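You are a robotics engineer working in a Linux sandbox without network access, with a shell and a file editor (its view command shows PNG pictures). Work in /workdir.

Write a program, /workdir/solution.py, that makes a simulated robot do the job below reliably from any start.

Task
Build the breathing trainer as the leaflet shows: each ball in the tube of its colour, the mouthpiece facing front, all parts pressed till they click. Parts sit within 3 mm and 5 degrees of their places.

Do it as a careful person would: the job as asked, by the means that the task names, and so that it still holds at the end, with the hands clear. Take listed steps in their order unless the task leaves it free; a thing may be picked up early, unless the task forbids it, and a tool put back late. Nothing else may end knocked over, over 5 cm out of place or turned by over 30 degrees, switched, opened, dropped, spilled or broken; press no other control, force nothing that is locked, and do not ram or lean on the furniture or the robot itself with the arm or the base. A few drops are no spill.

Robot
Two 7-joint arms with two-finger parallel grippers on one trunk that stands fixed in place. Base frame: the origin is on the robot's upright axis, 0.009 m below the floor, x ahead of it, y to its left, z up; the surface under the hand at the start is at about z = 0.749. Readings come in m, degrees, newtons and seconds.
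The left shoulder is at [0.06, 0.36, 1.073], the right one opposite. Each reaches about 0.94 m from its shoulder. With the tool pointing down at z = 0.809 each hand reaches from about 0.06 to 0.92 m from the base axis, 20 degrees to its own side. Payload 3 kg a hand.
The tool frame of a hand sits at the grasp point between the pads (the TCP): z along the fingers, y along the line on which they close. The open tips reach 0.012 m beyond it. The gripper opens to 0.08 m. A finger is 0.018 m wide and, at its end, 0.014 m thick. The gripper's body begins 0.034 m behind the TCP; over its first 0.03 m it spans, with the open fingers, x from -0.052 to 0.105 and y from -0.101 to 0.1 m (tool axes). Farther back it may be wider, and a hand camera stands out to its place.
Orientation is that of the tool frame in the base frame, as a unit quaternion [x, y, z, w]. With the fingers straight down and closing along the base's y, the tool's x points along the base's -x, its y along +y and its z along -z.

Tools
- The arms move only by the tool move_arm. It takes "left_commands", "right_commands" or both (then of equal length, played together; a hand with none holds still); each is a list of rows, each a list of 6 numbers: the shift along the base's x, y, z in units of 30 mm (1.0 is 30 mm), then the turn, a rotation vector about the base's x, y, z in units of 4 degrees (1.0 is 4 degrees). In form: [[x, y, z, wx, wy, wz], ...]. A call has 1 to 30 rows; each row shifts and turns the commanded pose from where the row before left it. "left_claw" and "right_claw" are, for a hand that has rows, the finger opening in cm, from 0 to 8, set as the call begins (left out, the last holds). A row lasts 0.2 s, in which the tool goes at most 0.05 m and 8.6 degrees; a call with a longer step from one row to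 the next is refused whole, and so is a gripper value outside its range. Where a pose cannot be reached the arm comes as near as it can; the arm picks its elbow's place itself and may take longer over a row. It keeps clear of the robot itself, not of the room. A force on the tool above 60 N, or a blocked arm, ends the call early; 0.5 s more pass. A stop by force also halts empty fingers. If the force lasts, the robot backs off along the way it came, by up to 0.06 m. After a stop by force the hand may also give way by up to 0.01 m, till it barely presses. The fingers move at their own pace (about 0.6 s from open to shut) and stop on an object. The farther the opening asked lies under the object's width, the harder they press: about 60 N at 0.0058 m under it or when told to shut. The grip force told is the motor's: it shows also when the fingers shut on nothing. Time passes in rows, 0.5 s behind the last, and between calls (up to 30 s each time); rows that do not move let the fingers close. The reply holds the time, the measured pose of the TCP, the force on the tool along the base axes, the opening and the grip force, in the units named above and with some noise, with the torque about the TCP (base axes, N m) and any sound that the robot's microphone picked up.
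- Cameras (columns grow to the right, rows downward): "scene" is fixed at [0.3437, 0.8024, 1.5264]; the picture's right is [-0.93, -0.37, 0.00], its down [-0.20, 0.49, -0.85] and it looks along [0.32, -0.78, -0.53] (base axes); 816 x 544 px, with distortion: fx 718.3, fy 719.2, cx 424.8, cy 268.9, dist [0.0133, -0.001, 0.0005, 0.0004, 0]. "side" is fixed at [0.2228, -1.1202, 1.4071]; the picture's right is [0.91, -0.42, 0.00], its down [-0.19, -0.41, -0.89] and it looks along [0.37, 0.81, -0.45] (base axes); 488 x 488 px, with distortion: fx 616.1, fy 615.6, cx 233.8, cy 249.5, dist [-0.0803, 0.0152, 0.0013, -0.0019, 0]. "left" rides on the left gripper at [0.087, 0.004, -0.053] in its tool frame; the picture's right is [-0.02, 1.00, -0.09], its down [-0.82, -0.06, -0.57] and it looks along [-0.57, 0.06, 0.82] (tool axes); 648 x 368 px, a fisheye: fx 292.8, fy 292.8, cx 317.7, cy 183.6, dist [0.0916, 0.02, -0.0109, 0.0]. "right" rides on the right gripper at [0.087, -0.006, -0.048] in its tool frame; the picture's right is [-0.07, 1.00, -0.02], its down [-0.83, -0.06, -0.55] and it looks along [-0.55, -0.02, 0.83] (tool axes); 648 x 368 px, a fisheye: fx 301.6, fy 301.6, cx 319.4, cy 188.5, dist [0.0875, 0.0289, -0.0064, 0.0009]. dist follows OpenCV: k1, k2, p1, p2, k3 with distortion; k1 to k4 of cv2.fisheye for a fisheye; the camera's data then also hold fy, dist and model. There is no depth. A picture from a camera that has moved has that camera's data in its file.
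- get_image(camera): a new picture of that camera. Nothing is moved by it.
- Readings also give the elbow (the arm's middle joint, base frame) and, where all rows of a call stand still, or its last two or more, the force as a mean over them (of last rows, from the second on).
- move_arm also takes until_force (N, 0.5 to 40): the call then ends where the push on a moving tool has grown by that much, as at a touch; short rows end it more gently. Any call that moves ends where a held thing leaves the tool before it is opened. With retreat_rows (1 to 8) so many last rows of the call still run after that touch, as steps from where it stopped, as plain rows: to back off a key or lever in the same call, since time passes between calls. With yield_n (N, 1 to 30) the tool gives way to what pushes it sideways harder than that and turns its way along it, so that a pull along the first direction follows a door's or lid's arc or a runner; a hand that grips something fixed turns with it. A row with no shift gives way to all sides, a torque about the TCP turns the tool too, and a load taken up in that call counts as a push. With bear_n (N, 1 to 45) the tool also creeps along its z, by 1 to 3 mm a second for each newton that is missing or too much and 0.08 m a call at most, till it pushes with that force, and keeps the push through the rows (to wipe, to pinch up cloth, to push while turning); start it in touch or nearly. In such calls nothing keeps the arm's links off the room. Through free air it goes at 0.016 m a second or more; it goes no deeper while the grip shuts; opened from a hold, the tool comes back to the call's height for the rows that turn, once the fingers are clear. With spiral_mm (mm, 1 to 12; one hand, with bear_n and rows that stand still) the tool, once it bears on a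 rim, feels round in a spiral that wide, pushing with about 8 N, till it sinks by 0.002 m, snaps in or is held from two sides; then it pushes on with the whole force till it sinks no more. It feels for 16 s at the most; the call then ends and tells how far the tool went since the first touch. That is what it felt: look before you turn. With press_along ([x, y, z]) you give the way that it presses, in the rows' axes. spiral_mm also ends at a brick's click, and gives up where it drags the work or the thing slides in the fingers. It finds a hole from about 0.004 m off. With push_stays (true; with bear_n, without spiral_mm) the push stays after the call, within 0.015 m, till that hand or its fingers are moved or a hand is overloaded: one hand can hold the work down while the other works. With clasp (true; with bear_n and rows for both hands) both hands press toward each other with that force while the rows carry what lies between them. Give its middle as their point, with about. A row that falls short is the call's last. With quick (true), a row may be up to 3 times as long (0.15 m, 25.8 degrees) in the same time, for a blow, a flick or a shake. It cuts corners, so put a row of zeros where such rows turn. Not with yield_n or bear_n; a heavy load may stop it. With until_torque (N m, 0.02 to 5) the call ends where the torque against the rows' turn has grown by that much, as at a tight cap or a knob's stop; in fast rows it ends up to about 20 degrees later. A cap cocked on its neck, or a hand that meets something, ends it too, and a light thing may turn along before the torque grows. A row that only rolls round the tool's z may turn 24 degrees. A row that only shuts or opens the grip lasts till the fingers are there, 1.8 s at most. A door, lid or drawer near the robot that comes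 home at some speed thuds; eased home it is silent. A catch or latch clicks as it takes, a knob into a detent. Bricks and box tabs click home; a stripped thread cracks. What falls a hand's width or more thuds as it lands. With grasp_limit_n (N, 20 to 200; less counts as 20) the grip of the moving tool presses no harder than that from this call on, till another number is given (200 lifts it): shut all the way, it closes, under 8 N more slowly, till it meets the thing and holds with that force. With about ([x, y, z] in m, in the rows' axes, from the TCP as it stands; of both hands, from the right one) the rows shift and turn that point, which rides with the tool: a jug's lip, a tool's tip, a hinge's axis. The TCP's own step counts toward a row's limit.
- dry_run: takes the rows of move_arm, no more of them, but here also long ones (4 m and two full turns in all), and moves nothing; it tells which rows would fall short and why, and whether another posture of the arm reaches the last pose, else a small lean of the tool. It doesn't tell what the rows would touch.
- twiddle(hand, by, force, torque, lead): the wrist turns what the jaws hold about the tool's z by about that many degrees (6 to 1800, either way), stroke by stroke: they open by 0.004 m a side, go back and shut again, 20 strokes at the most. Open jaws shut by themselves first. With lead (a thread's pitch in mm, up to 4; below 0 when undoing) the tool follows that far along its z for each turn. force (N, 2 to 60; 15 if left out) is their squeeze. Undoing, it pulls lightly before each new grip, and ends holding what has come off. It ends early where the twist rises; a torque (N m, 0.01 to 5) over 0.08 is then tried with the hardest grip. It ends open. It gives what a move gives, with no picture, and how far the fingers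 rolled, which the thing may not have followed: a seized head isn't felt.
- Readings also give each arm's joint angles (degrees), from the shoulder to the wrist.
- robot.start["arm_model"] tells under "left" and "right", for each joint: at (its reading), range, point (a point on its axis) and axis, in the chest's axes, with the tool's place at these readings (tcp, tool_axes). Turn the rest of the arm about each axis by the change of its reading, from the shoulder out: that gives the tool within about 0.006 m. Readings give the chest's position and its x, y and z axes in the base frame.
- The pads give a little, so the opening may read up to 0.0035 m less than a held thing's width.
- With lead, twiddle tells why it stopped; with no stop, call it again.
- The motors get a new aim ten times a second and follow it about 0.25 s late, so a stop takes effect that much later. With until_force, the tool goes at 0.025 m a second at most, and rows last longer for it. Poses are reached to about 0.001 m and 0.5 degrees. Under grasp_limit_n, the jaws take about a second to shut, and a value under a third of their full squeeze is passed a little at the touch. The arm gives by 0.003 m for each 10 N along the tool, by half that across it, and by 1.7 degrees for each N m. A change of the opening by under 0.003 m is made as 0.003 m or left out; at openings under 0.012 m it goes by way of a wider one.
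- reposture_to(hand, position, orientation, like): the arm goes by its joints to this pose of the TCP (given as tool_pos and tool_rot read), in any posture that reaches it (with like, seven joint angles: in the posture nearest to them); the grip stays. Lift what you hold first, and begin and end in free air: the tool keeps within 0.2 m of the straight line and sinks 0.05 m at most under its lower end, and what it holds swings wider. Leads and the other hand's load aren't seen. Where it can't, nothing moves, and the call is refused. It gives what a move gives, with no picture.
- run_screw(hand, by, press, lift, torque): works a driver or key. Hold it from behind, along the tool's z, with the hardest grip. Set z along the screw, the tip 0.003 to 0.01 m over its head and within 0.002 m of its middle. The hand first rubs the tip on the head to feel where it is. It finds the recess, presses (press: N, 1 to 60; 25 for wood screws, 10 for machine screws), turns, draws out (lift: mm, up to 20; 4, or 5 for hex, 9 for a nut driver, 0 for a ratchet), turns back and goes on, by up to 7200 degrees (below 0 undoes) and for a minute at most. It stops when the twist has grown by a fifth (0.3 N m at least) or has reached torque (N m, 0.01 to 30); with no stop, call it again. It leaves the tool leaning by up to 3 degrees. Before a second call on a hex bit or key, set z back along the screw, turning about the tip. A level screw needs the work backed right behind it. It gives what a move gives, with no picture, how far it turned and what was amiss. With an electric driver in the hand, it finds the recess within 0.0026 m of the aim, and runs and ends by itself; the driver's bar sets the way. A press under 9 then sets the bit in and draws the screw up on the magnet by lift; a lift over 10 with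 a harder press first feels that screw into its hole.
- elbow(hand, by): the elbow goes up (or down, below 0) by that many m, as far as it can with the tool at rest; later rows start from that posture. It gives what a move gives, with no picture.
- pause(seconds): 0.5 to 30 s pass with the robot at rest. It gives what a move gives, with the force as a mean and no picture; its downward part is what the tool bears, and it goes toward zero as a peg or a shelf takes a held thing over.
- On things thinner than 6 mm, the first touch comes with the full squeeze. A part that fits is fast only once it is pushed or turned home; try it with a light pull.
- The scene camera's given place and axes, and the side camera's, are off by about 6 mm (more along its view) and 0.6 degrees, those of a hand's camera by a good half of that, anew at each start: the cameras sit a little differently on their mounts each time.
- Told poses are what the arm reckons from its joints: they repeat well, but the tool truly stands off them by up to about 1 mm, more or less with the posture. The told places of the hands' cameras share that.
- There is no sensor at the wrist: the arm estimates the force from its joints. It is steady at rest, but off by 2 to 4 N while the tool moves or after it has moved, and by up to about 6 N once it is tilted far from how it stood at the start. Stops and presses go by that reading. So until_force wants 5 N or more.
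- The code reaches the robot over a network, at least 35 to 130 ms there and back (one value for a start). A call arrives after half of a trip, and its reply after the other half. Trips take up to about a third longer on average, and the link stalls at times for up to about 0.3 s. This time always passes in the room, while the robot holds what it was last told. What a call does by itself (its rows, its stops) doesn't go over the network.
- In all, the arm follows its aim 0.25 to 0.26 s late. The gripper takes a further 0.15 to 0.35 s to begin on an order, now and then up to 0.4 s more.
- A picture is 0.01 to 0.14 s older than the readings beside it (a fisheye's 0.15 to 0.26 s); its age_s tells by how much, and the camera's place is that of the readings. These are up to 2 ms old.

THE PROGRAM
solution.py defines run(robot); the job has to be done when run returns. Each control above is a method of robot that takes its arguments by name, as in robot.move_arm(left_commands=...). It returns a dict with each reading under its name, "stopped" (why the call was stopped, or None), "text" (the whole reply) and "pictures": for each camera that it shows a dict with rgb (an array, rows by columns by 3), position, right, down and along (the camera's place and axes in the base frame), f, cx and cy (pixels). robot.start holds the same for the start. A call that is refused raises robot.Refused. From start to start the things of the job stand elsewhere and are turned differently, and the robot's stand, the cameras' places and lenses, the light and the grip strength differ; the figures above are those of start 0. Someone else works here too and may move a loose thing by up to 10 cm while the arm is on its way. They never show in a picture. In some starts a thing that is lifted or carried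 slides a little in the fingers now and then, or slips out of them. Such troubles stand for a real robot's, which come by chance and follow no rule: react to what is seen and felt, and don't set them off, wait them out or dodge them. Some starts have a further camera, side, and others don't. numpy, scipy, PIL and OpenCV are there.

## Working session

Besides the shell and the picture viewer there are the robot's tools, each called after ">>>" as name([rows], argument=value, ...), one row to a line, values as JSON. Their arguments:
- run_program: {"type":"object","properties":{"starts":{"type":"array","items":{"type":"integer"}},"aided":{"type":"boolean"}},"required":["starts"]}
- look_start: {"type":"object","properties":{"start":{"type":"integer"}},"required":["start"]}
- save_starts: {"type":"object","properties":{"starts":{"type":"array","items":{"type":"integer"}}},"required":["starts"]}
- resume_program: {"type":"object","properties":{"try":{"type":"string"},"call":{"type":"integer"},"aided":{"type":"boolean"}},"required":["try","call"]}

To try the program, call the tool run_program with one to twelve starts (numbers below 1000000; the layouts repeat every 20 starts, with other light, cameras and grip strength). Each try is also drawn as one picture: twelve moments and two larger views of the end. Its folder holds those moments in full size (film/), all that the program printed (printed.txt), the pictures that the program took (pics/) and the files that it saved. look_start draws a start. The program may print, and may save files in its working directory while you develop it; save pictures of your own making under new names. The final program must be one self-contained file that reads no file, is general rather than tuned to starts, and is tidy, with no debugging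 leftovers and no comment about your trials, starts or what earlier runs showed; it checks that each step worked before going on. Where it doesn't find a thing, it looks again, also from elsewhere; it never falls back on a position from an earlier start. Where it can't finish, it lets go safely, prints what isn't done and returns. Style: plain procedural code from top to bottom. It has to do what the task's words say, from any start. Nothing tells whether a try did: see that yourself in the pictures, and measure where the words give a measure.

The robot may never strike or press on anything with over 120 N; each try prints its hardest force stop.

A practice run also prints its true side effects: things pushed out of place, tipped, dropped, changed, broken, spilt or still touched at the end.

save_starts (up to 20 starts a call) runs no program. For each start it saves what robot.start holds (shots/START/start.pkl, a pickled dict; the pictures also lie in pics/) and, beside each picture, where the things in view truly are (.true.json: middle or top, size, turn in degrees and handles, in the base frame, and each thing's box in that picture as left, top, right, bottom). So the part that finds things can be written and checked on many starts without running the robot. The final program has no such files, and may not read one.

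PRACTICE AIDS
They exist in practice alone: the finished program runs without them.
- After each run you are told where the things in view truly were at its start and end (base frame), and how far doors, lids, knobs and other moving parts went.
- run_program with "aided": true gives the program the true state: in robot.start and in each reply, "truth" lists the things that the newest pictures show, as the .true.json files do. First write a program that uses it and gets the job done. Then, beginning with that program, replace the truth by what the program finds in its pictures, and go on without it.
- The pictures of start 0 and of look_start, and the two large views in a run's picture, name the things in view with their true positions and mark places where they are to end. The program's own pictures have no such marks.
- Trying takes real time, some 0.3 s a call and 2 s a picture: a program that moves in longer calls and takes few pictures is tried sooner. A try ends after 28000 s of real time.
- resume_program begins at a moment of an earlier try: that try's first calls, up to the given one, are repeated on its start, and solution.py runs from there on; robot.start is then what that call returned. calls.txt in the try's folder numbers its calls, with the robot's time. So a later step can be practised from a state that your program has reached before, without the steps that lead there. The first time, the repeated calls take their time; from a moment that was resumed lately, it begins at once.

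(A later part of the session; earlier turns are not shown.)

```bash
cd /workdir && cat dev/off.py dev/s95.py; cat dev/build.sh; ls runs | tail -15; ls runs/059_start105 | head -30
```

```text
import pickle,time,sys,glob; sys.path.insert(0,"/workdir/dev")
for f in sorted(glob.glob('/workdir/src/p*.py')): exec(compile(open(f).read(),f,'exec'))
import cam
def offjob(start,pics):
    job=dict(reading=start,clicks=0,arms={h:read_arm(start,h) for h in HANDS},mounts={h:np.eye(4) for h in HANDS},gains={},poses={},bench=0.74,shapes=SH,lenses={})
    set_scale(job,1.0)
    for h in HANDS: job['lenses'][h]=np.linalg.inv(tool_pose(job,h))@make_view(job,h,pics[h])['told']
    return job
SH=kit_shapes(COLOURS)
TN={'base':'trainer base','top':'trainer top','filter':'breath filter','mouthpiece':'mouthpiece',**{c+' tube':c+' banded tube' for c in COLOURS},**{c+' ball':c+' ball' for c in COLOURS}}
def draw(job,view,name,pose,n=260,half=None,txt=''):
    C=camera_pose(job,view); c=dict(view,position=C[:3,3],right=C[:3,0],down=C[:3,1],along=C[:3,2]); m=job['models'][name]
    im,pr=cam.zoom(c,apply(pose,m['middle']),half or m['radius']*1.15+.004,n,up=C[:3,1] if view['camera'] in HANDS else UP)
    for q in pr(outline(job,view,name,pose)[1]): cv2.circle(im,tuple(int(v*16) for v in q),10,(255,0,255),-1,cv2.LINE_AA,4)
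    cv2.putText(im,txt,(2,12),0,.42,(255,255,0),1); return im
def loadlog(s):
    job,groups,cal,TR=pickle.load(open(sorted(glob.glob(f'/workdir/runs/01[012]_start{s}/log.pkl'))[-1],'rb'))
    job['shapes']=SH; job.setdefault('misses',[]); set_scale(job,job['scale']); return job,groups,cal,TR
def cloudpic(job,P,res=.0022):
    im=np.zeros((int(.75/res),int(1.45/res),3),np.uint8); P=P[np.argsort(P[:,2])]
    r=((1.15-P[:,0])/res).astype(int); c=((.68-P[:,1])/res).astype(int); ok=(r>=0)&(r<im.shape[0])&(c>=0)&(c<im.shape[1])
    col=cv2.applyColorMap((np.sqrt(np.clip((P[:,2]-job['bench'])/.3,0,1))*255).astype(np.uint8)[None],cv2.COLORMAP_TURBO)[0][:,::-1]
    im[r[ok],c[ok]]=col[ok]; d=cv2.dilate(im,np.ones((2,2))); return np.where(im.any(2,keepdims=True),im,d)
def loadcal(s):
    job,groups,cal,TR,Ps=pickle.load(open(f'/workdir/v/cal{s}.pkl','rb')); job['shapes']=SH; job.setdefault('misses',[]); set_scale(job,job['scale']); return job,groups,cal,TR,Ps
LOGS=[0,1,2,3,5,7,9,11,13,14,16]
import json,os
from PIL import Image
def loadd(run,pat):
    f=sorted(glob.glob(f'/workdir/runs/{run:03d}_*/d{pat}*.pkl'))[0]
    job,TR,ex=pickle.load(open(f,'rb')); job['shapes']=SH; job.setdefault('misses',[]); set_scale(job,job['scale']); return job,TR,ex
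def runviews(run,job):
    out=[]
    for f in sorted(glob.glob(f'/workdir/runs/{run:03d}_*/pics/*.json'),key=lambda f:int(os.path.basename(f).split('_')[0])):
        n,c=os.path.basename(f)[:-5].split('_')
        if int(n)==0 or c not in HANDS: continue
        p=json.load(open(f)); p['rgb']=np.array(Image.open(f[:-4]+'png').convert('RGB')); v=make_view(job,c,p)
        v['hands']={c:(v['told']@np.linalg.inv(job['lenses'][c]),.08)}; v['n']=int(n); out.append(v)
        if len(out)>=runviews.limit: break
    return out
runviews.limit=40
def save(name,ims,cols):
    ims=list(ims); ims+=[ims[0]*0]*(-len(ims)%cols)
    Image.fromarray(np.vstack([np.hstack(ims[i:i+cols]) for i in range(0,len(ims),cols)])).save('/workdir/v/'+name)
np.set_printoptions(precision=3,suppress=True,linewidth=160,legacy='1.25')
def loadr(run,s,pat):
    f=sorted(glob.glob(f'/workdir/runs/{run:03d}_start{s}/d{pat}*.pkl'))[0]
    job,TR,ex=pickle.load(open(f,'rb')); job['shapes']=SH; job.setdefault('misses',[]); set_scale(job,job['scale']); return job,TR,ex
def unaided(d):
    """job and a picture loader from a try's saved pictures"""
    fs=sorted(glob.glob(f'/workdir/runs/{d}/pics/*.json'),key=lambda f:int(os.path.basename(f).split('_')[0]))
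    fs=[f for f in fs if 'true' not in f]
    start=pickle.load(open(sorted(glob.glob('/workdir/shots/*/start.pkl'))[0],'rb'))
    class R: pass
    r=R(); r.start=start; job=start_job(r)
    def load(f):
        n,c=os.path.basename(f)[:-5].split('_')[:2]
        p=json.load(open(f)); p['rgb']=np.array(Image.open(f[:-4]+'png').convert('RGB')); v=make_view(job,c,p)
        v['hands']={c:(v['told']@np.linalg.inv(job['lenses'][c]),.08)} if c in HANDS else {}; v['n']=int(n); return v
    return job,[f for f in fs if not os.path.basename(f).startswith('000')],load
def resurvey(d):
    c=f'/workdir/v/sv_{d}.pkl'
    if os.path.exists(c):
        job,groups,close=pickle.load(open(c,'rb')); job['shapes']=SH; set_scale(job,job['scale']); return job,groups,close
    job,fs,load=unaided(d); V=[load(f) for f in fs[:34]]; views=V[:24:3]; groups=[V[k:k+3] for k in range(0,24,3)]
    balance_colours(job,views); job['poses']={'base':search(job,'base',views)[0][1]}
    calibrate(job,views,(8,8,6,4,3),.02); close=V[24:34]
    job['poses']={'base':search(job,'base',close[-5:])[0][1]}; calibrate(job,close,(12,10,7,4,3,2,2),.02)
    base=job['poses']['base']; map_bench(job,groups); set_pose(job,'base',base)
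    pickle.dump(({k:v for k,v in job.items() if k not in('robot','shapes','models')},groups,close),open(c,'wb')); return job,groups,close
DS=sorted(os.path.basename(f)[3:-4] for f in glob.glob('/workdir/v/sv_*.pkl') if '040_' not in f and '037_start40' not in f)
def truth(d):
    out={}
    for f in glob.glob(f"/workdir/shots/{d.split('start')[1]}/pics/*.true.json"):
        T=json.load(open(f)); T=T['things'] if isinstance(T,dict) else T
        for t in T:
            if 'centre' in t: out[(t['name'],tuple(np.round(t['centre'],2)))]=t
    return list(out.values())
def clouds_of(d,job,groups):
    c=f'/workdir/v/cl_{d}.pkl'
    if not os.path.exists(c): pickle.dump([apply(camera_pose(job,g[0]),stereo_points(job,g)) for g in groups],open(c,'wb'))
    return pickle.load(open(c,'rb'))
exec(open('/workdir/dev/off.py').read())
d='056_start95'
job,groups,close=resurvey(d); B=job['bench']
_,fs,load0=unaided(d)
def load(n):
    f=[f for f in fs if int(os.path.basename(f).split('_')[0])==n][0]; return load0(f)
class R: pass
r=R(); r.start=pickle.load(open('/workdir/shots/95/start.pkl','rb')); job['lenses']=start_job(r)['lenses']
def at(n,w):
    v=load(n); T=v['told']@np.linalg.inv(job['lenses'][v['camera']]); v['hands']={v['camera']:(T,w)}
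    h=v['camera']; job['reading']=dict(job['reading'],**{h+'_tool_pos':T[:3,3],h+'_tool_rot':Rotation.from_matrix(T[:3,:3]).as_quat(),h+'_grip_width':w}); return v
set_pose(job,'base',frame(turn(UP,-90),(0.686,-0.014,B)))
set_fitted(job,[c+k for k in(' tube',' ball') for c in COLOURS]+['top','filter'])
n='mouthpiece'
V=[at(921,.08),at(926,.08)]; m,p=search(job,n,V,np.array([.65,-.29,B]))[0]
v=at(933,.04); p=fit_on_bench(job,n,p,V+[v],(4,2))[0]; set_pose(job,n,shifted(p,.025*UP))
v=at(941,.0275); take_hold(job,'right',n); T=tool_pose(job,'right'); H=job['held']['right']
#!/bin/bash
# usage: build.sh [extra files]  -> solution.py
cd /workdir; cat src/p*.py "$@" > solution.py; python3 -c "import ast;ast.parse(open('/workdir/solution.py').read())"; wc -l solution.py
056_start97
056_start98
056_start99
058_start86
058_start95
059_start100
059_start101
059_start102
059_start103
059_start104
059_start105
059_start106
059_start107
059_start108
059_start109
calls.txt
film
film.png
pics
printed.txt
solution.py
```

```bash
cd /workdir && cat src/p3_vision.py
```

```text
# ---------------------------------------------------------------- pictures

BENCH_COLOUR = np.array([0.68, 0.63, 0.56])
CELL = 0.004
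GRID = np.stack(np.meshgrid(np.arange(0.36, 1.06, CELL), np.arange(-0.76, 0.68, CELL), indexing="ij"), -1)


def make_view(job, camera, picture):
    """A picture with its camera's told pose, and where the hands were."""
    u, _, vt = np.linalg.svd(np.array([picture["right"], picture["down"], picture["along"]]).T)
    grain = cv2.Sobel(cv2.GaussianBlur(picture["rgb"].astype(np.float32), (0, 0), 0.6), -1, 1, 0) / 8
    return dict(picture, camera=camera, told=frame(u @ vt, picture["position"]),
                noise=max(0.5, np.percentile(np.linalg.norm(grain, axis=2), 40)),
                hands={hand: (tool_pose(job, hand), opening(job, hand)) for hand in HANDS})


def camera_pose(job, view):
    return view["told"] @ job["mounts"].get(view["camera"], np.eye(4))


def to_pixels(view, local):
    x, y, z = np.moveaxis(local, -1, 0)
    k = [float(value) for value in view["dist"]]
    if view["model"] == "fisheye":
        radius = np.sqrt(x * x + y * y) + 1e-9
        angle = np.arctan2(radius, z)
        square = np.minimum(angle * angle, 1.7)
        stretch = angle * (1 + square * (k[0] + square * (k[1] + square * (k[2] + square * k[3])))) / radius
        u, v = x * stretch, y * stretch
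    else:
        x, y = x / np.maximum(z, 0.01), y / np.maximum(z, 0.01)
        square = np.minimum(x * x + y * y, 1.0)
        stretch = 1 + square * (k[0] + square * (k[1] + square * k[4]))
        u = x * stretch + 2 * k[2] * x * y + k[3] * (square + 2 * x * x)
        v = y * stretch + 2 * k[3] * x * y + k[2] * (square + 2 * y * y)
    return np.stack([view["f"] * u + view["cx"], view["fy"] * v + view["cy"]], -1)


def project(job, view, points):
    return to_pixels(view, unapply(camera_pose(job, view), points))


def in_picture(view, pixels, border=2):
    height, width = view["rgb"].shape[:2]
    return ((pixels > border) & (pixels < np.array([width, height]) - 1 - border)).all(-1)


def colours_at(job, view, pixels):
    """Balanced colours at a two-dimensional array of pixels."""
    found = cv2.remap(view["rgb"], pixels.astype(np.float32), None, cv2.INTER_CUBIC)
    return found * job["gains"][view["camera"]]


def paint_match(colours, paint):
    """From 0 to 1, how well a two-dimensional array of colours fits a paint (or one paint a row)."""
    hue, saturation, value = np.moveaxis(cv2.cvtColor(colours.astype(np.float32), cv2.COLOR_RGB2HSV), -1, 0)
    middle, tolerance, rise0, rise1, fall0, fall1 = np.moveaxis(PAINT_TABLE[paint], -1, 0)[..., None]
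    return (ramp(np.abs(wrap(hue - middle)), 1.7 * tolerance, tolerance) * ramp(value, 0.04, 0.1)
            * ramp(saturation, rise0, rise1) * ramp(saturation, fall1, fall0))


def grid_at(height):
    return np.dstack([GRID, np.full(GRID.shape[:2], height)])


def cell_of(points):
    index = np.round((points[..., :2] - GRID[0, 0]) / CELL).astype(int)
    return tuple(np.moveaxis(np.clip(index, 0, np.array(GRID.shape[:2]) - 1), -1, 0))


def balance_colours(job, views):
    """Sets each camera's gains so that the bench has the same colour in all of them."""
    points = grid_at(job["bench"])[(np.abs(GRID - [0.72, -0.05]) < [0.14, 0.35]).all(-1)]
    for camera in {view["camera"] for view in views}:
        seen = []
        for view in views:
            if view["camera"] == camera:
                pixels = project(job, view, points)
                column, row = pixels[in_picture(view, pixels)].astype(int).T
                seen.append(view["rgb"][row, column] + 1.0)
        seen = np.vstack(seen)
        level = np.median(seen.mean(1))
        usable = seen[seen.max(1) <= max(248, np.percentile(seen.max(1), 50))]
        tint = usable / usable.mean(1, keepdims=True)
        usual = np.median(tint[np.ptp(tint, axis=1) < 0.45], 0)
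        job["gains"][camera] = (BENCH_COLOUR / (level * usual)).astype(np.float32)


def behind(planes, eye, points, margin):
    """Which points a convex body, grown by a margin, hides from an eye."""
    height, slope = planes[:, :3] @ eye + planes[:, 3] - margin, (points - eye) @ planes[:, :3].T
    cut = -height / np.where(np.abs(slope) < 1e-12, 1e-12, slope)
    return np.where(slope < 0, cut, 0).max(1, initial=0) < np.where(slope >= 0, cut, 1).min(1, initial=1)


def behind_hands(job, view, points):
    eye, hidden = camera_pose(job, view)[:3, 3], np.zeros(len(points), bool)
    for hand, (tool, width) in view["hands"].items():
        start = unapply(tool, eye)
        way = unapply(tool, points) - start + 1e-12
        low, high = hand_boxes(job, hand, width)
        for k in range(FINGER_BOXES if hand == view["camera"] else len(low)):
            a, b = (low[k] - 0.001 - start) / way, (high[k] + 0.001 - start) / way
            hidden |= np.minimum(a, b).max(1, initial=0) < np.maximum(a, b).min(1, initial=1)
    return hidden


def behind_parts(job, view, points, but):
    eye, hidden = camera_pose(job, view)[:3, 3], np.zeros(len(points), bool)
    rays = unit(points - eye)
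    for name, pose in job["poses"].items():
        if name != but and not (but == "base" and name in job["fitted"]):
            model = job["models"][name]
            near = np.linalg.norm(np.cross(rays, middle_of(job, name) - eye), axis=1) < model["radius"] + 0.002
            for planes in model["opaque"] if near.any() else []:
                hidden[near] |= behind(planes, unapply(pose, eye), unapply(pose, points[near]), 0.0005)
    return hidden


# ---------------------------------------------------------------- fitting outlines

def outline(job, view, name, pose):
    """A part's visible strokes, about one to three pixels: their indices, points and weights."""
    model = job["models"][name]
    eye = unapply(pose, camera_pose(job, view)[:3, 3])
    front1, front2 = (np.sum((eye - model["at"]) * model[key], 1) > 0 for key in ("face1", "face2"))
    index = np.nonzero((front1 != front2) | (front1 & (model["kind"] != SMOOTH)))[0]
    sight = model["at"][index] - eye
    length = view["f"] * np.linalg.norm(np.cross(model["step"][index], sight), axis=1) / np.sum(sight ** 2, 1)
    index = index[np.diff(np.floor(np.cumsum(np.minimum(length / 2.5, 1.0))), prepend=0) > 0]
    index = index[in_picture(view, project(job, view, apply(pose, model["at"][index])), 4)]
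    for planes in model["screens"]:
        index = index[~behind(planes, eye, model["at"][index], -0.00025)]
    points = apply(pose, model["at"][index])
    shown = ~(behind_hands(job, view, points) | behind_parts(job, view, points, name))
    return index[shown], points[shown], (front1 & front2 & (model["kind"] == CREASE))[index[shown]]


def find_edges(job, view, name, pose, reach):
    """Looks across each stroke of an outline for edges: their offsets (in pixels, or 0.6 mm if that is more)
    and how likely each is."""
    model, eye = job["models"][name], camera_pose(job, view)[:3, 3]
    index, points, inner = outline(job, view, name, pose)
    if len(index) < 6:
        return None
    along = unit(model["step"][index] @ pose[:3, :3].T)
    across = unit(np.cross(along, points - eye))
    across *= np.where(np.sum(across * (model["outward"][index] @ pose[:3, :3].T), 1) < 0, -1, 1)[:, None]
    pixels, ahead, aside = project(job, view, np.array([points, points + 1e-4 * along, points + 1e-4 * across]))
    tangent = unit(ahead - pixels)
    normal = tangent[:, ::-1] * [1, -1]
    gain = np.sum(normal * (aside - pixels), 1) / 1e-4
    stride = np.maximum(1.0, 0.0006 * np.abs(gain))[:, None]
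    normal, tangent = normal * np.sign(gain)[:, None] * stride, tangent * stride

    steps = np.arange(-reach - 2, reach + 2.1, 0.5)
    lines = pixels[:, None] + steps[:, None] * normal[:, None]
    profile = sum(colours_at(job, view, lines + k * tangent[:, None]) for k in (-1, 0, 1)) / 3
    slope = ndimage.gaussian_filter1d(profile / job["gains"][view["camera"]], 1.2, axis=1, order=1)
    slope = 2 * np.linalg.norm(slope, axis=2)
    before, here, after = slope[:, 3:-5], slope[:, 4:-4], slope[:, 5:-3]
    offsets = steps[4:-4] + np.clip(0.25 * (before - after) / np.minimum(before - 2 * here + after, -1e-6), -0.3, 0.3)
    strength = ((here > before) & (here >= after)) * ramp(here / view["noise"], 2.0, 6.0)
    strength *= ramp(here / (ndimage.maximum_filter1d(slope, 11, axis=1)[:, 4:-4] + 1e-6), 0.15, 0.6)

    paint = model["paint"][index]
    match = paint_match(profile, paint)
    inside, outside = match[:, 1:-7], match[:, 7:-1]
    coloured = np.where(inner[:, None], 0.4 * inside * outside, np.maximum(inside - outside, 0.25 * inside)) + 0.02
    plain = 0.15 + 0.35 * np.maximum(inside, ramp(inside - outside, 0.0, 0.5))
    likely = strength * np.where((paint >= PAINT["white"])[:, None], plain, coloured)
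    return {"points": points, "pull": across * np.abs(gain)[:, None] / stride, "offsets": offsets,
            "likely": likely, "paint": paint, "view": view}


def edges_in(job, views, name, pose, reach):
    return list(filter(None, (find_edges(job, view, name, pose, reach) for view in views)))


def strokes_shown(job, name, pose, views):
    return sum(len(outline(job, view, name, pose)[0]) for view in views)


def agreement(job, name, pose, views):
    """From 0 to 1, how much of an outline lies on fitting edges; each paint counts about alike."""
    found = edges_in(job, views, name, pose, 3)
    if not found:
        return 0.0
    likely, offsets, paint = (np.concatenate([edges[key] for edges in found]) for key in ("likely", "offsets", "paint"))
    hits = (ramp(likely, 0.02, 0.25) * ramp(np.abs(offsets), 1.8, 0.6)).max(1)
    weight = np.bincount(paint)[paint] ** -0.5
    return float(np.sum(hits * weight) / (np.sum(weight) + 0.5))


def small_motion(x):
    return frame(turn(x[3:], 1.0), x[:3])


def motion_columns(edges, about):
    """Pixels that each stroke moves per unit of shift and turn in a frame's axes."""
    lever = np.radians(np.cross(edges["points"] - about[:3, 3], edges["pull"]))
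    return np.hstack([edges["pull"] @ about[:3, :3], lever @ about[:3, :3]])


def solve_edges(found, columns, spread, so_far, reach):
    """The change that brings strokes onto their likeliest edges, held back by the prior's spread."""
    offsets, likely = (np.vstack([edges[key] for edges in found]) for key in ("offsets", "likely"))
    best = np.argsort(-likely, axis=1)[:, :4]
    offsets, likely = np.take_along_axis(offsets, best, 1), np.take_along_axis(likely, best, 1)
    change = np.zeros(len(spread))
    for blur in np.geomspace(0.6 * reach, max(0.5, 0.15 * reach), 8):
        belief = likely * np.exp(-0.5 * ((offsets - (columns @ change)[:, None]) / blur) ** 2)
        belief /= belief.sum(1, keepdims=True) + 0.15
        normal = columns.T @ (columns * belief.sum(1)[:, None]) + np.diag(spread ** -2.0)
        change = np.linalg.solve(normal, columns.T @ (belief * offsets).sum(1) - so_far / spread ** 2)
    return change


def fit(job, name, guess, views, about, spread, reaches=(7, 4, 2)):
    """Refines a pose. spread: how far it may shift and turn in the frame about. Gives pose and agreement."""
    pose, total = guess, np.zeros(6)
    for reach in reaches:
        found = edges_in(job, views, name, pose, reach)
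        if not found:
            return guess, 0.0
        columns = np.vstack([motion_columns(edges, about) for edges in found])
        total += solve_edges(found, columns, np.array(spread, float), total, reach)
        pose = about @ small_motion(total) @ np.linalg.inv(about) @ guess
    return pose, agreement(job, name, pose, views)


def fit_on_bench(job, name, guess, views, reaches=(7, 4, 2)):
    model = job["models"][name]
    rocks = model["type"] in ("mouthpiece", "filter") and abs(guess[2, 2]) < 0.97
    rise = 0.01 if model["type"] == "ball" else 0.002 if rocks else 0.0005
    tilt = 20.0 if rocks else 0.05
    spin = 0.01 if model["round"] and abs(guess[2, 2]) > 0.97 else 20.0
    about = frame(position=apply(guess, model["middle"]))
    return fit(job, name, guess, views, about, (0.02, 0.02, rise, tilt, tilt, spin), reaches)


def calibrate(job, views, reaches, rise):
    """Fits the base, the kit's scale and the hand cameras' seats together. rise: the doubt in the bench's height."""
    seat = [0.002] * 3 + [0.2] * 3
    spread = np.array([0.02, 0.02, rise, 0.02, 0.02, 10.0, 0.05] + seat + seat)
    total = np.zeros(len(spread))
    for reach in reaches:
        pose = job["poses"]["base"]
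        found = edges_in(job, views, "base", pose, reach)
        columns = np.vstack([np.hstack(
            [motion_columns(edges, pose), np.sum(edges["pull"] * (edges["points"] - pose[:3, 3]), 1)[:, None]]
            + [-motion_columns(edges, camera_pose(job, edges["view"])) * (edges["view"]["camera"] == hand)
               for hand in HANDS]) for edges in found])
        change = solve_edges(found, columns, spread, total, reach)
        total += change
        job["poses"]["base"] = pose @ small_motion(change[:6] * [1, 1, 1, 0, 0, 1])
        set_scale(job, job["scale"] * (1 + change[6]))
        for hand, part in zip(HANDS, (change[7:13], change[13:])):
            job["mounts"][hand] = job["mounts"][hand] @ small_motion(part)
    job["bench"] = job["poses"]["base"][2, 3]


# ---------------------------------------------------------------- searching for parts

def paint_score(job, name, poses, views):
    """For each pose, how well the pictures show the part's paints where it would have them."""
    scores = []
    for points, normals, paint in job["models"][name]["patches"]:
        placed = points @ poses[:, :3, :3].transpose(0, 2, 1) + poses[:, None, :3, 3]
        facing = normals @ poses[:, :3, :3].transpose(0, 2, 1)
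        good, seen = np.full(len(poses), 0.3), 1.0
        for view in views:
            pixels = project(job, view, placed)
            toward = np.sum(facing * unit(camera_pose(job, view)[:3, 3] - placed), -1)
            shown = in_picture(view, pixels) & (toward > 0.15)
            good = good + np.sum(shown * paint_match(colours_at(job, view, pixels), PAINT[paint]), 1)
            seen = seen + shown.sum(1)
        scores.append(good / seen)
    return np.mean(scores, 0)


def plan_view(job, view, height):
    """A picture laid on a level plane, and which cells of it the camera saw."""
    points = grid_at(height)
    pixels = project(job, view, points)
    coarse = points[::3, ::3]
    hidden = behind_hands(job, view, coarse.reshape(-1, 3)).reshape(coarse.shape[:2])
    hidden = np.kron(hidden, np.ones((3, 3), bool))[:GRID.shape[0], :GRID.shape[1]]
    return colours_at(job, view, pixels), in_picture(view, pixels) & ~hidden


def paint_spots(job, views, paint, height, radius):
    """The places at a height where most pictures show a blot of a paint, each with its strength."""
    total, seen = 0.0, 0.5
    for view in views:
        colours, shown = plan_view(job, view, height)
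        match = paint_match(colours, PAINT[paint]) * (colours.min(2) ** 2 if paint == "white" else 1)
        total, seen = total + shown * match, seen + shown
    share = total / seen
    blot = cv2.GaussianBlur(share, (0, 0), 0.7 * radius / CELL) - cv2.GaussianBlur(share, (0, 0), 1.4 * radius / CELL)
    peaks = (blot == ndimage.maximum_filter(blot, int(2 * radius / CELL) + 1)) & (blot > max(0.003, 0.08 * blot.max()))
    return best_first(zip(blot[peaks], grid_at(height)[peaks]))[:40]


def beacon_spots(job, name, views, height, near):
    """Blots that may be a part's: near a place if one is given, in reach, and not on another part."""
    paint, _, radius = job["models"][name]["beacon"]
    found = [(strength, spot) for strength, spot in paint_spots(job, views, paint, height, radius)
             if (near is None or np.linalg.norm((spot - near)[:2]) < 0.2) and reach_to(job, spot) < 0.95
             and (name == "base" or all(gap_to(job, other, spot) > 0 for other in job["poses"] if other != name))]
    return found[:10 if paint == "white" else 5]


def base_spots(job, views, places):
    """Spots round some places where the base's paints fit best; what stands on the base shifts its blot."""
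    steps, found = np.arange(-0.105, 0.106, 0.015), []
    shifts = np.array(list(product(steps, steps, [0.0])))
    for place in places:
        close, floor = best_views(job, views, place, 3), np.append(place[:2], job["bench"])
        scores = np.max([paint_score(job, "base", shifted([frame(turn(UP, yaw), floor)] * len(shifts), shifts), close)
                         for yaw in range(0, 360, 15)], 0)
        found += zip(scores, place + shifts)
    return best_first(found)[:3]


def best_views(job, views, point, count):
    """Near pictures of a point from unlike directions."""
    points = point[None]
    views = [view for view in views
             if in_picture(view, project(job, view, point), 15) and not behind_hands(job, view, points)[0]]
    sights = [camera_pose(job, view)[:3, 3] - point for view in views]
    costs, chosen = np.array([np.linalg.norm(sight) / view["f"] for sight, view in zip(sights, views)]), []
    for _ in range(min(count, len(views))):
        k = costs.argmin()
        chosen.append(views[k])
        costs *= 1 + 0.6 * ramp(angle_between(np.array(sights), sights[k]), 35, 5)
        costs[k] = np.inf
    return chosen


def guesses_at(job, name, rest, spot, views):
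    """The likeliest few poses of a part that rests in one way with its beacon near a spot."""
    model = job["models"][name]
    _, beacon, radius = model["beacon"]
    views = best_views(job, views, spot, 4)
    if not views:
        return []
    yaws = [0] if model["round"] and abs(rest[2]) > 0.97 else range(0, 360, 10)
    steps = np.linspace(-1, 1, 3 if radius < 0.022 and len(yaws) > 1 else 5) * min(0.3 * radius, 0.009)
    jitter = np.array([(x, y, 0) for x in steps for y in steps])
    poses = []
    for yaw in yaws:
        rotation = turn(UP, yaw) @ swing(rest, UP)
        poses.append(shifted([frame(rotation, spot - rotation @ beacon)] * len(jitter), jitter))
    scores = paint_score(job, name, np.vstack(poses), views).reshape(len(yaws), -1)
    best = scores.max(1)
    peaks = np.nonzero(best == ndimage.maximum_filter1d(best, 5, mode="wrap"))[0]
    return [(best[k], poses[k][scores[k].argmax()], views) for k in peaks[np.argsort(-best[peaks])[:3]]]


def rated(job, name, guess, views, tumbled=False):
    """A guess fitted to the pictures, and its merit: how well outline and paints agree with them."""
    model = job["models"][name]
    reaches = (14, 9, 6, 4, 2) if tumbled or model["type"] in ("base", "top") else (7, 4, 2)
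    if tumbled:
        spread = (0.02, 0.02, 0.02, 20.0, 20.0, 0.01 if model["round"] else 20.0)
        pose, agreed = fit(job, name, guess, views, guess @ frame(position=model["middle"]), spread, reaches)
    else:
        pose, agreed = fit_on_bench(job, name, guess, views, reaches)
    beside = [shifted(pose, 0.02 * way) for way in (0, EX, -EX, EY, -EY)]
    painted = paint_score(job, name, np.array(beside), views)
    if model["type"] == "ball":
        agreed *= ramp(painted[1:].mean(), 0.7, 0.25)  # not part of a larger thing of its colour
    return agreed * (0.5 + 0.5 * ramp(painted[0], 0.15, 0.45)) - 0.04 * tumbled, pose


def search(job, name, views, near=None):
    """Looks for a part that stands or lies on the bench. Gives merits and poses, the likeliest first."""
    model, guesses, spots = job["models"][name], {}, {}
    for rest in model["rests"]:
        height = apply(resting(job, name, swing(rest, UP), (0, 0)), model["beacon"][1])[2] + 0.005 * ("ball" in name)
        level = round((height - job["bench"]) / 0.02)
        if level not in spots:
            spots[level] = beacon_spots(job, name, views, height, near)
        if name == "base":
            spots[level] += base_spots(job, views, [spot for _, spot in spots[level][:2]] + [near] * (near is not None))
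        for rank, (_, spot) in enumerate(spots[level]):
            found = guesses_at(job, name, rest, np.append(spot[:2], height), views)
            guesses.setdefault((rest[2] > 0.97, rank == 0), []).extend(found)
    return best_first(rated(job, name, pose, close)
                      for alike in guesses.values() for _, pose, close in best_first(alike)[:9])


def supported(job, name, pose):
    """Whether a part in a pose is above the bench and touches it or something on it."""
    skin = apply(pose, job["models"][name]["skin"])
    height = skin[:, 2].min() - job["bench"]
    return height > -0.008 and min(height, cKDTree(obstacles(job, name)).query(skin)[0].min()) < 0.012


def search_tumbled(job, name, views, near):
    """Looks near a place for a part that leans on something or lies on top of it."""
    model = job["models"][name]
    spots = best_first(spot for lift in (0.012, 0.022, 0.034, 0.048, 0.065, 0.085, 0.1, 0.115, 0.135)
                       for spot in beacon_spots(job, name, views, job["bench"] + lift, near))[:5]
    turns = ([0], range(12, 180, 12)) if model["round"] else (range(0, 360, 45), range(15, 180, 25))
    leans = [] if "ball" in name else [turn(UP, yaw) @ turn(EY, tilt) @ UP for yaw, tilt in product(*turns)]
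    found = []
    for rests, count in ((model["rests"][:1], 5), (model["rests"][1:], 8), (leans, 22)):
        guesses = [guess for _, spot in spots for rest in rests for guess in guesses_at(job, name, rest, spot, views)]
        found += [rated(job, name, pose, close, True) for _, pose, close in best_first(guesses)[:count]]
    return best_first((merit, pose) for merit, pose in found if supported(job, name, pose))
```

```bash
cd /workdir && cat src/p1_basics.py src/p2_models.py
```

```text
"""Builds the breathing trainer: tubes, balls, top, filter and mouthpiece, in the leaflet's order.

Parts are found by colour and measured by fitting their outlines in the hand cameras' pictures.
Lengths are in metres, angles in degrees, poses are 4 x 4 matrices in the base frame.
"""
from itertools import permutations, product

import cv2
import numpy as np
from scipy import ndimage
from scipy.spatial import ConvexHull, cKDTree
from scipy.spatial.transform import Rotation

HANDS = ("left", "right")
OTHER = {"left": "right", "right": "left"}
SIDE = {"left": 1.0, "right": -1.0}
COLOURS = ("red", "yellow", "green")
EX, EY, UP = np.eye(3)
FINGERS_DOWN = np.diag([-1.0, 1.0, -1.0])


class Setback(Exception):
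    """A step did not work as planned."""


# ---------------------------------------------------------------- geometry

def unit(v):
    v = np.asarray(v, float)
    return v / (np.linalg.norm(v, axis=-1, keepdims=True) + 1e-12)


def turn(axis, degrees):
    return Rotation.from_rotvec(np.radians(degrees) * np.asarray(axis, float)).as_matrix()


def frame(rotation=np.eye(3), position=(0.0, 0.0, 0.0)):
    pose = np.eye(4)
    pose[:3, :3] = rotation
    pose[:3, 3] = position
    return pose


def shifted(pose, by):
    pose = np.array(pose)
    pose[..., :3, 3] += by
    return pose


def apply(pose, points):
    return np.asarray(points, float) @ pose[:3, :3].T + pose[:3, 3]


def unapply(pose, points):
    return (np.asarray(points, float) - pose[:3, 3]) @ pose[:3, :3]


def angle_between(a, b):
    return np.degrees(np.arccos(np.clip(np.sum(unit(a) * unit(b), axis=-1), -1, 1)))


def heading(v):
    return np.degrees(np.arctan2(v[..., 1], v[..., 0]))


def wrap(degrees):
    return (degrees + 180.0) % 360.0 - 180.0


def swing(a, b):
    """The least rotation that takes direction a to direction b."""
    axis = np.cross(a, b)
    if np.linalg.norm(axis) < 1e-9:
        axis = np.cross(a, [0.6, 0.8, 0.0])
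    return turn(unit(axis), angle_between(a, b))


def twist_between(a, b):
    """The rotation vector that takes pose a to pose b."""
    return Rotation.from_matrix(b[:3, :3] @ a[:3, :3].T).as_rotvec(degrees=True)


def ramp(x, low, high):
    return np.clip((x - low) / (high - low), 0.0, 1.0)


def best_first(scored):
    return sorted(scored, key=lambda entry: -entry[0])


def cheapest(*plans):
    return min(plans, key=lambda plan: plan[0])


# ---------------------------------------------------------------- part shapes (drawn in mm, at scale 1)

# Hue, its tolerance, and the saturations over which a paint's match rises and falls again.
PAINTS = {
    "red": (0, 13, 0.28, 0.50, 2.0, 3.0),
    "yellow": (47, 9, 0.45, 0.68, 2.0, 3.0),
    "green": (126, 25, 0.22, 0.45, 2.0, 3.0),
    "blue": (206, 12, 0.22, 0.48, 2.0, 3.0),
    "teal": (175, 15, 0.12, 0.28, 0.62, 0.8),
    "orange": (18, 9, 0.24, 0.45, 2.0, 3.0),
    "white": (0, 180, -2.0, -1.0, 0.10, 0.30),
    "clear": (0, 180, -2.0, -1.0, 0.07, 0.19),
    "dark": (0, 180, -2.0, -1.0, 0.35, 0.6),
}
PAINT = {name: k for k, name in enumerate(PAINTS)}
PAINT_TABLE = np.array(list(PAINTS.values()), np.float32)
SMOOTH, CREASE, PRINT = range(3)

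PITCH, ROW_Y, POST_Y, PORT_Y = 43.0, 14.2, 43.2, -35.6  # places on the base; its front is -y
DECK, POST_TOP, PORT_TOP = 24.0, 115.0, 38.0
TUBE_RADIUS, TUBE_LENGTH, BALL_RADIUS, FILTER_HEIGHT = 14.5, 105.0, 10.5, 48.0
SEATS = {"tube": (ROW_Y, 10.0, 14.0), "ball": (ROW_Y, 20.5, 105.0), "top": (ROW_Y + 10.0, 107.0, 8.0),
         "filter": (PORT_Y, DECK, 14.0), "mouthpiece": (PORT_Y, 58.0, 14.0)}  # y, z and depth
SPOUT = frame(turn(EX, 55.0), (0.0, 0.0, 24.6))


def circle(radius, z, x=0.0, y=0.0, count=32):
    a = np.arange(count) * 2 * np.pi / count
    return np.stack([x + radius * np.cos(a), y + radius * np.sin(a), np.full(count, z)], 1)


def lathe(profile, x=0.0, y=0.0):
    return np.vstack([circle(radius, z, x, y) for radius, z in profile])


def sphere(radius, z):
    a = np.radians(np.arange(-82.5, 83, 15))
    return lathe(zip(1.005 * radius * np.cos(a), z + 1.005 * radius * np.sin(a)))


def slab(length, width, height, radius=8.0):
    a = np.radians([90 * corner + 22.5 * k for corner in range(4) for k in range(5)])
    x = np.repeat([1, -1, -1, 1], 5) * (length / 2 - radius) + radius * np.cos(a)
    y = np.repeat([1, 1, -1, -1], 5) * (width / 2 - radius) + radius * np.sin(a)
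    return np.vstack([np.stack([x, y, np.full(20, z)], 1) for z in (0.0, height)])


def spout_oval(half_width, half_height, along):
    return apply(SPOUT, circle(1.0, along) * [half_width, half_height, 1.0])


def strokes(a, b, face1, face2, outward, kind, paint):
    """Cuts edges into short strokes that can be looked for in a picture."""
    count = np.ceil(np.linalg.norm(b - a, axis=1) / 1.6).astype(int)
    edge = np.repeat(np.arange(len(a)), count)
    index = np.arange(len(edge)) - np.repeat(np.cumsum(count) - count, count)
    step = (b - a)[edge] / count[edge, None]
    return {"at": a[edge] + step * (index[:, None] + 0.5), "step": step, "face1": face1[edge],
            "face2": face2[edge], "outward": outward[edge], "kind": kind[edge],
            "paint": np.full(len(edge), PAINT[paint])}


def solid(points, paint, sharpest=180):
    """A convex piece: its edges, its bounding planes and points on its skin."""
    hull = ConvexHull(points)
    normals = hull.equations[:, :3]
    face, neighbour = np.repeat(np.arange(len(normals)), 3), hull.neighbors.ravel()
    a, b = (points[hull.simplices[:, order].ravel()] for order in ([1, 2, 0], [2, 0, 1]))
    bend = angle_between(normals[face], normals[neighbour])
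    real = (face < neighbour) & (bend > 0.1) & (bend < sharpest)
    face1, face2 = normals[face[real]], normals[neighbour[real]]
    edges = strokes(a[real], b[real], face1, face2, face1 + face2, np.where(bend[real] > 36, CREASE, SMOOTH), paint)
    shares = np.array([(i, j, 40 - i - j) for i in range(41) for j in range(41 - i)]) / 40
    skin = (shares @ points[hull.simplices]).reshape(-1, 3)
    kept = np.unique(np.round(skin / 3.5), axis=0, return_index=True)[1]
    return {"edges": edges, "planes": np.unique(hull.equations.round(5), axis=0), "corners": points,
            "skin": skin[kept], "normals": normals[kept // len(shares)], "paint": paint}


def printed(points, paint, normal=UP, hole=False):
    """A closed outline on a flat face, painted inside (outside for a hole)."""
    ahead, normals = np.roll(points, -1, 0), np.tile(normal, (len(points), 1))
    outward = ((points + ahead) / 2 - points.mean(0)) * (-1 if hole else 1)
    return {"edges": strokes(points, ahead, normals, normals, outward, np.full(len(points), PRINT), paint)}


def hoop(z, outward, paint, facing):
    """A border of a tube's band, seen from outside (facing 1) or through the wall (facing -1)."""
    points, normals = circle(TUBE_RADIUS + 0.1, z), circle(facing, 0)
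    return {"edges": strokes(points, np.roll(points, -1, 0), normals, normals, circle(0, outward),
                             np.full(len(points), PRINT), paint)}


def patch(piece, count=60):
    """Some of a piece's skin, to be checked for its paint."""
    chosen = np.random.default_rng(0).permutation(len(piece["skin"]))[:count]
    return piece["skin"][chosen], piece["normals"][chosen], piece["paint"]


def flat_patch(points, paint):
    return points, np.tile(UP, (len(points), 1)), paint


def shape(kind, pieces, patches, beacon, rests, round_about_z=False):
    """beacon: paint, place and radius of what shows from afar. rests: what points up as the part lies."""
    solids = [piece for piece in pieces if "planes" in piece]
    corners = np.vstack([piece["corners"] for piece in solids])
    middle = (corners.min(0) + corners.max(0)) / 2
    model = {key: np.concatenate([piece["edges"][key] for piece in pieces]) for key in pieces[0]["edges"]}
    return dict(model, type=kind, corners=corners, middle=middle, patches=patches, beacon=beacon,
                radius=np.linalg.norm(corners - middle, axis=1).max(), rests=unit(rests), round=round_about_z,
                skin=np.vstack([piece["skin"] for piece in solids]),
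                solids=[piece["planes"] for piece in solids],
                opaque=[piece["planes"] for piece in solids if piece["paint"] != "clear"])


def base_shape(order):
    pieces = [solid(slab(140, 112, DECK), "blue"),
              solid(lathe([(6, DECK), (6, POST_TOP - 1.5), (4.5, POST_TOP)], 0, POST_Y), "blue"),
              solid(lathe([(10.9, DECK), (10.9, PORT_TOP - 1.8), (9.1, PORT_TOP)], 0, PORT_Y), "blue"),
              printed(circle(8.1, PORT_TOP, 0, PORT_Y), "dark")]
    patches = [patch(pieces[0], 150), patch(pieces[1], 30)]
    for k, colour in enumerate(order):
        x = (k - 1) * PITCH
        pieces += [printed(circle(20.3, DECK + 0.1, x, ROW_Y), colour),
                   printed(circle(16.3, DECK + 0.1, x, ROW_Y), colour, hole=True)]
        patches.append(flat_patch(circle(18.3, DECK, x, ROW_Y, 16), colour))
    return shape("base", pieces, patches, ("blue", (0, 0, DECK), 60), [UP])


def top_shape(order):
    pieces = [solid(slab(128, 58, 18), "blue"), printed(circle(8, 0, 0, 19), "blue", -UP)]
    patches = [patch(pieces[0], 150)]
    for k, colour in enumerate(order):
        middle = np.array([(k - 1) * PITCH, -11.5, 18.1])
        arrow = circle(11.5, 0, count=3) @ turn(UP, -90).T
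        pieces += [printed(middle + arrow, colour), printed(circle(16.5, 0, middle[0], -10), "blue", -UP)]
        patches.append(flat_patch(middle + 0.4 * arrow, colour))
    return shape("top", pieces, patches, ("blue", (0, 0, 12), 35), [UP, -UP])


def tube_shape(colour):
    band = solid(lathe([(TUBE_RADIUS + 0.1, 65.5), (TUBE_RADIUS + 0.1, 87.4)]), colour, 36)
    wall = solid(lathe([(TUBE_RADIUS - 0.3, 0), (TUBE_RADIUS - 0.3, TUBE_LENGTH)]), "clear")
    hoops = [hoop(z, outward, paint, facing)
             for z, outward in ((65.5, -1), (87.4, 1)) for paint, facing in ((colour, 1), ("clear", -1))]
    return shape("tube", [band, wall] + hoops, [patch(band), patch(wall)], (colour, (0, 0, 76.5), 14), [UP, EX, -UP], True)


def ball_shape(colour):
    piece = solid(sphere(BALL_RADIUS, 0), colour)
    return shape("ball", [piece], [patch(piece)], (colour, (0, 0, 0), 11), [UP], True)


def filter_shape():
    pieces = [solid(lathe([(24.1, 23), (24.1, 27)]), "orange"),
              solid(lathe([(14.3, 16), (24, 20), (24, 30), (11, 34)]), "white"),
              solid(lathe([(11, 34), (11, FILTER_HEIGHT - 1.5), (9.7, FILTER_HEIGHT)]), "white"),
              solid(lathe([(14.3, 0), (14.3, 20)]), "white"),
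              printed(circle(8.8, FILTER_HEIGHT), "white", hole=True)]
    patches = [(circle(24, 25), circle(1, 0), "orange"), patch(pieces[1]), patch(pieces[2], 20)]
    return shape("filter", pieces, patches, ("white", (0, 0, 28), 20), [UP, (0.9, 0, 0.44), (0.8, 0, -0.6), -UP], True)


def mouthpiece_shape():
    pieces = [solid(lathe([(14.3, 0), (14.3, 18), (11.5, 20.3)]), "teal"),
              solid(sphere(10.5, 23), "teal"),
              solid(np.vstack([spout_oval(9.9, 8.4, 0), spout_oval(12.6, 8.8, 14), spout_oval(13.9, 9.2, 30)]), "teal"),
              solid(np.vstack([spout_oval(14.7, 10.3, 29.5), spout_oval(14.7, 10.3, 32)]), "teal"),
              printed(spout_oval(11.8, 7.8, 32), "teal", SPOUT[:3, 2]),
              printed(circle(12.3, 0), "teal", -UP)]
    on_back = [turn(SPOUT[:3, 2], roll) @ turn(EX, 142) @ UP for roll in (0, -25, 25, -55, 55, -90, 90)]
    return shape("mouthpiece", pieces, [patch(pieces[k], 50) for k in (0, 2, 3)], ("teal", (0, -8, 25), 20), [UP] + on_back)


def scaled(model, scale):
    """A shape in metres, at this kit's size."""
    k = scale / 1000
    result = dict(model, **{key: model[key] * k for key in ("at", "step", "corners", "middle", "radius", "skin")})
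    for key in ("solids", "opaque"):
        result[key] = [planes * [1, 1, 1, k] for planes in model[key]]
    result["screens"] = result["opaque"]
    result["patches"] = [(points * k, normals, paint) for points, normals, paint in model["patches"]]
    paint, place, radius = model["beacon"]
    result["beacon"] = (paint, np.array(place) * k, radius * k)
    return result


def kit_shapes(order):
    """order: the sockets' colours from left to right."""
    shapes = {"base": base_shape(order), "top": top_shape(order)}
    shapes.update({colour + " tube": tube_shape(colour) for colour in COLOURS})
    shapes.update({"mouthpiece": mouthpiece_shape(), "filter": filter_shape()})
    shapes.update({colour + " ball": ball_shape(colour) for colour in COLOURS})
    return shapes


def set_scale(job, scale):
    job["scale"] = scale
    job["models"] = {name: scaled(model, scale) for name, model in job["shapes"].items()}


def set_fitted(job, names, unproven=()):
    """Notes what is fitted to the base. From now on it is seen as part of the base; unproven parts only hide it."""
    base = scaled(job["shapes"]["base"], job["scale"])
    job["fitted"] = list(dict.fromkeys([*names, *unproven]))
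    set_pose(job, "base", job["poses"]["base"])
    for name in job["fitted"]:
        model, seat = job["models"][name], unapply(job["poses"]["base"], job["poses"][name][:3, 3])
        base["screens"] = base["screens"] + [planes @ frame(position=-seat) for planes in model["opaque"]]
        if name not in unproven and "ball" not in name:
            for key in ("at", "step", "face1", "face2", "outward", "kind", "paint"):
                base[key] = np.concatenate([base[key], model[key] + seat if key == "at" else model[key]])
            base["patches"] += [(points + seat, normals, paint) for points, normals, paint in model["patches"]
                                if paint != "clear"]
    job["models"]["base"] = base


def resting(job, name, rotation, place):
    """The pose of a part that lies on the bench with its middle over a place."""
    model = job["models"][name]
    position = np.array([place[0], place[1], 0.0]) - rotation @ model["middle"]
    position[2] = job["bench"] - (model["corners"] @ rotation[2]).min()
    return frame(rotation, position)


def middle_of(job, name):
    return apply(job["poses"][name], job["models"][name]["middle"])


def gap_to(job, name, points):
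    """About how far points are outside a part."""
    local = unapply(job["poses"][name], points)
    return np.min([(local @ planes[:, :3].T + planes[:, 3]).max(-1) for planes in job["models"][name]["solids"]], 0)


def seat_of(job, name):
    """Where a part belongs on the base, and how deep it goes in."""
    colour, kind = name.split()[0], job["models"][name]["type"]
    x = PITCH * (job["order"].index(colour) - 1) if colour in COLOURS else 0.0
    y, z, depth = SEATS[kind]
    millimetre = job["scale"] / 1000
    return job["poses"]["base"] @ frame(position=np.array([x, y, z]) * millimetre), depth * millimetre


def set_pose(job, name, pose):
    """Notes a part's pose; what is fitted to the base goes with it."""
    job["poses"][name] = pose
    for fitted in job["fitted"]:
        job["poses"][fitted] = seat_of(job, fitted)[0]
```

```bash
cd /workdir && (python3 dev/meas.py 059_start102; python3 dev/meas.py 059_start106) 2>&1 | tail -40; cat runs/059_start105/printed.txt
```

```text
calibration [0.04, 0.02, 0.04, 0.94, 0.9, 0.76, 0.59, 0.81, 0.67, 0.84] 1.023 0.7423 ('red', 'yellow', 'green')
base 0.66 0.64 [ 0.704 -0.028  0.742] -91.6
red tube 0.85 off mm [ 0.2 -0.5  1.2] tilt 0.3 yaw 0.0
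yellow tube 0.71 off mm [ 0.9 -0.3  1.3] tilt 0.6 yaw -0.0
green tube 0.82 off mm [ 0.3 -1.7  1.3] tilt 0.6 yaw -0.0
red ball shows True
yellow ball shows True
green ball shows True
top 0.65 off mm [-0.1  0.   0.9] tilt 0.0 yaw -0.1
filter 0.62 off mm [ 0.2 -0.6  0.6] tilt 0.7 yaw -0.0
mouthpiece 0.63 off mm [ 0.3 -1.2  0.9] tilt 1.2 yaw 0.8
calibration [0.03, 0.04, 0.04, 0.52, 0.71, 0.78, 0.78, 0.86, 0.89, 0.79] 1.016 0.7463 ('red', 'yellow', 'green')
base 0.55 0.57 [ 0.719 -0.09   0.746] -73.0
red tube 0.75 off mm [0.5 1.  0.9] tilt 0.9 yaw -0.0
yellow tube 0.68 off mm [-1.7  1.1  1. ] tilt 1.3 yaw 0.0
green tube 0.7 off mm [0.6 0.7 0.8] tilt 0.2 yaw 0.0
red ball shows True
yellow ball shows True
green ball shows True
top 0.65 off mm [0.  0.4 1.1] tilt 0.6 yaw -0.2
filter 0.54 off mm [-0.5 -0.2  0.4] tilt 1.3 yaw 0.0
mouthpiece 0.66 off mm [-0.5 -1.   0.5] tilt 1.1 yaw 0.9
Setback: the red tube can't be brought to its seat as it is held.
Setback: a part left the fingers.
Setback: the filter is not to be seen.
Setback: the filter is not to be seen.
Setback: the filter is not to be seen.
Setback: the filter is not to be seen.
Setback: the fingers did not get the filter.
Setback: the filter is not to be seen.
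Setback: the filter is not to be seen.
Setback: the filter is not to be seen.
Not done: filter, mouthpiece.
```

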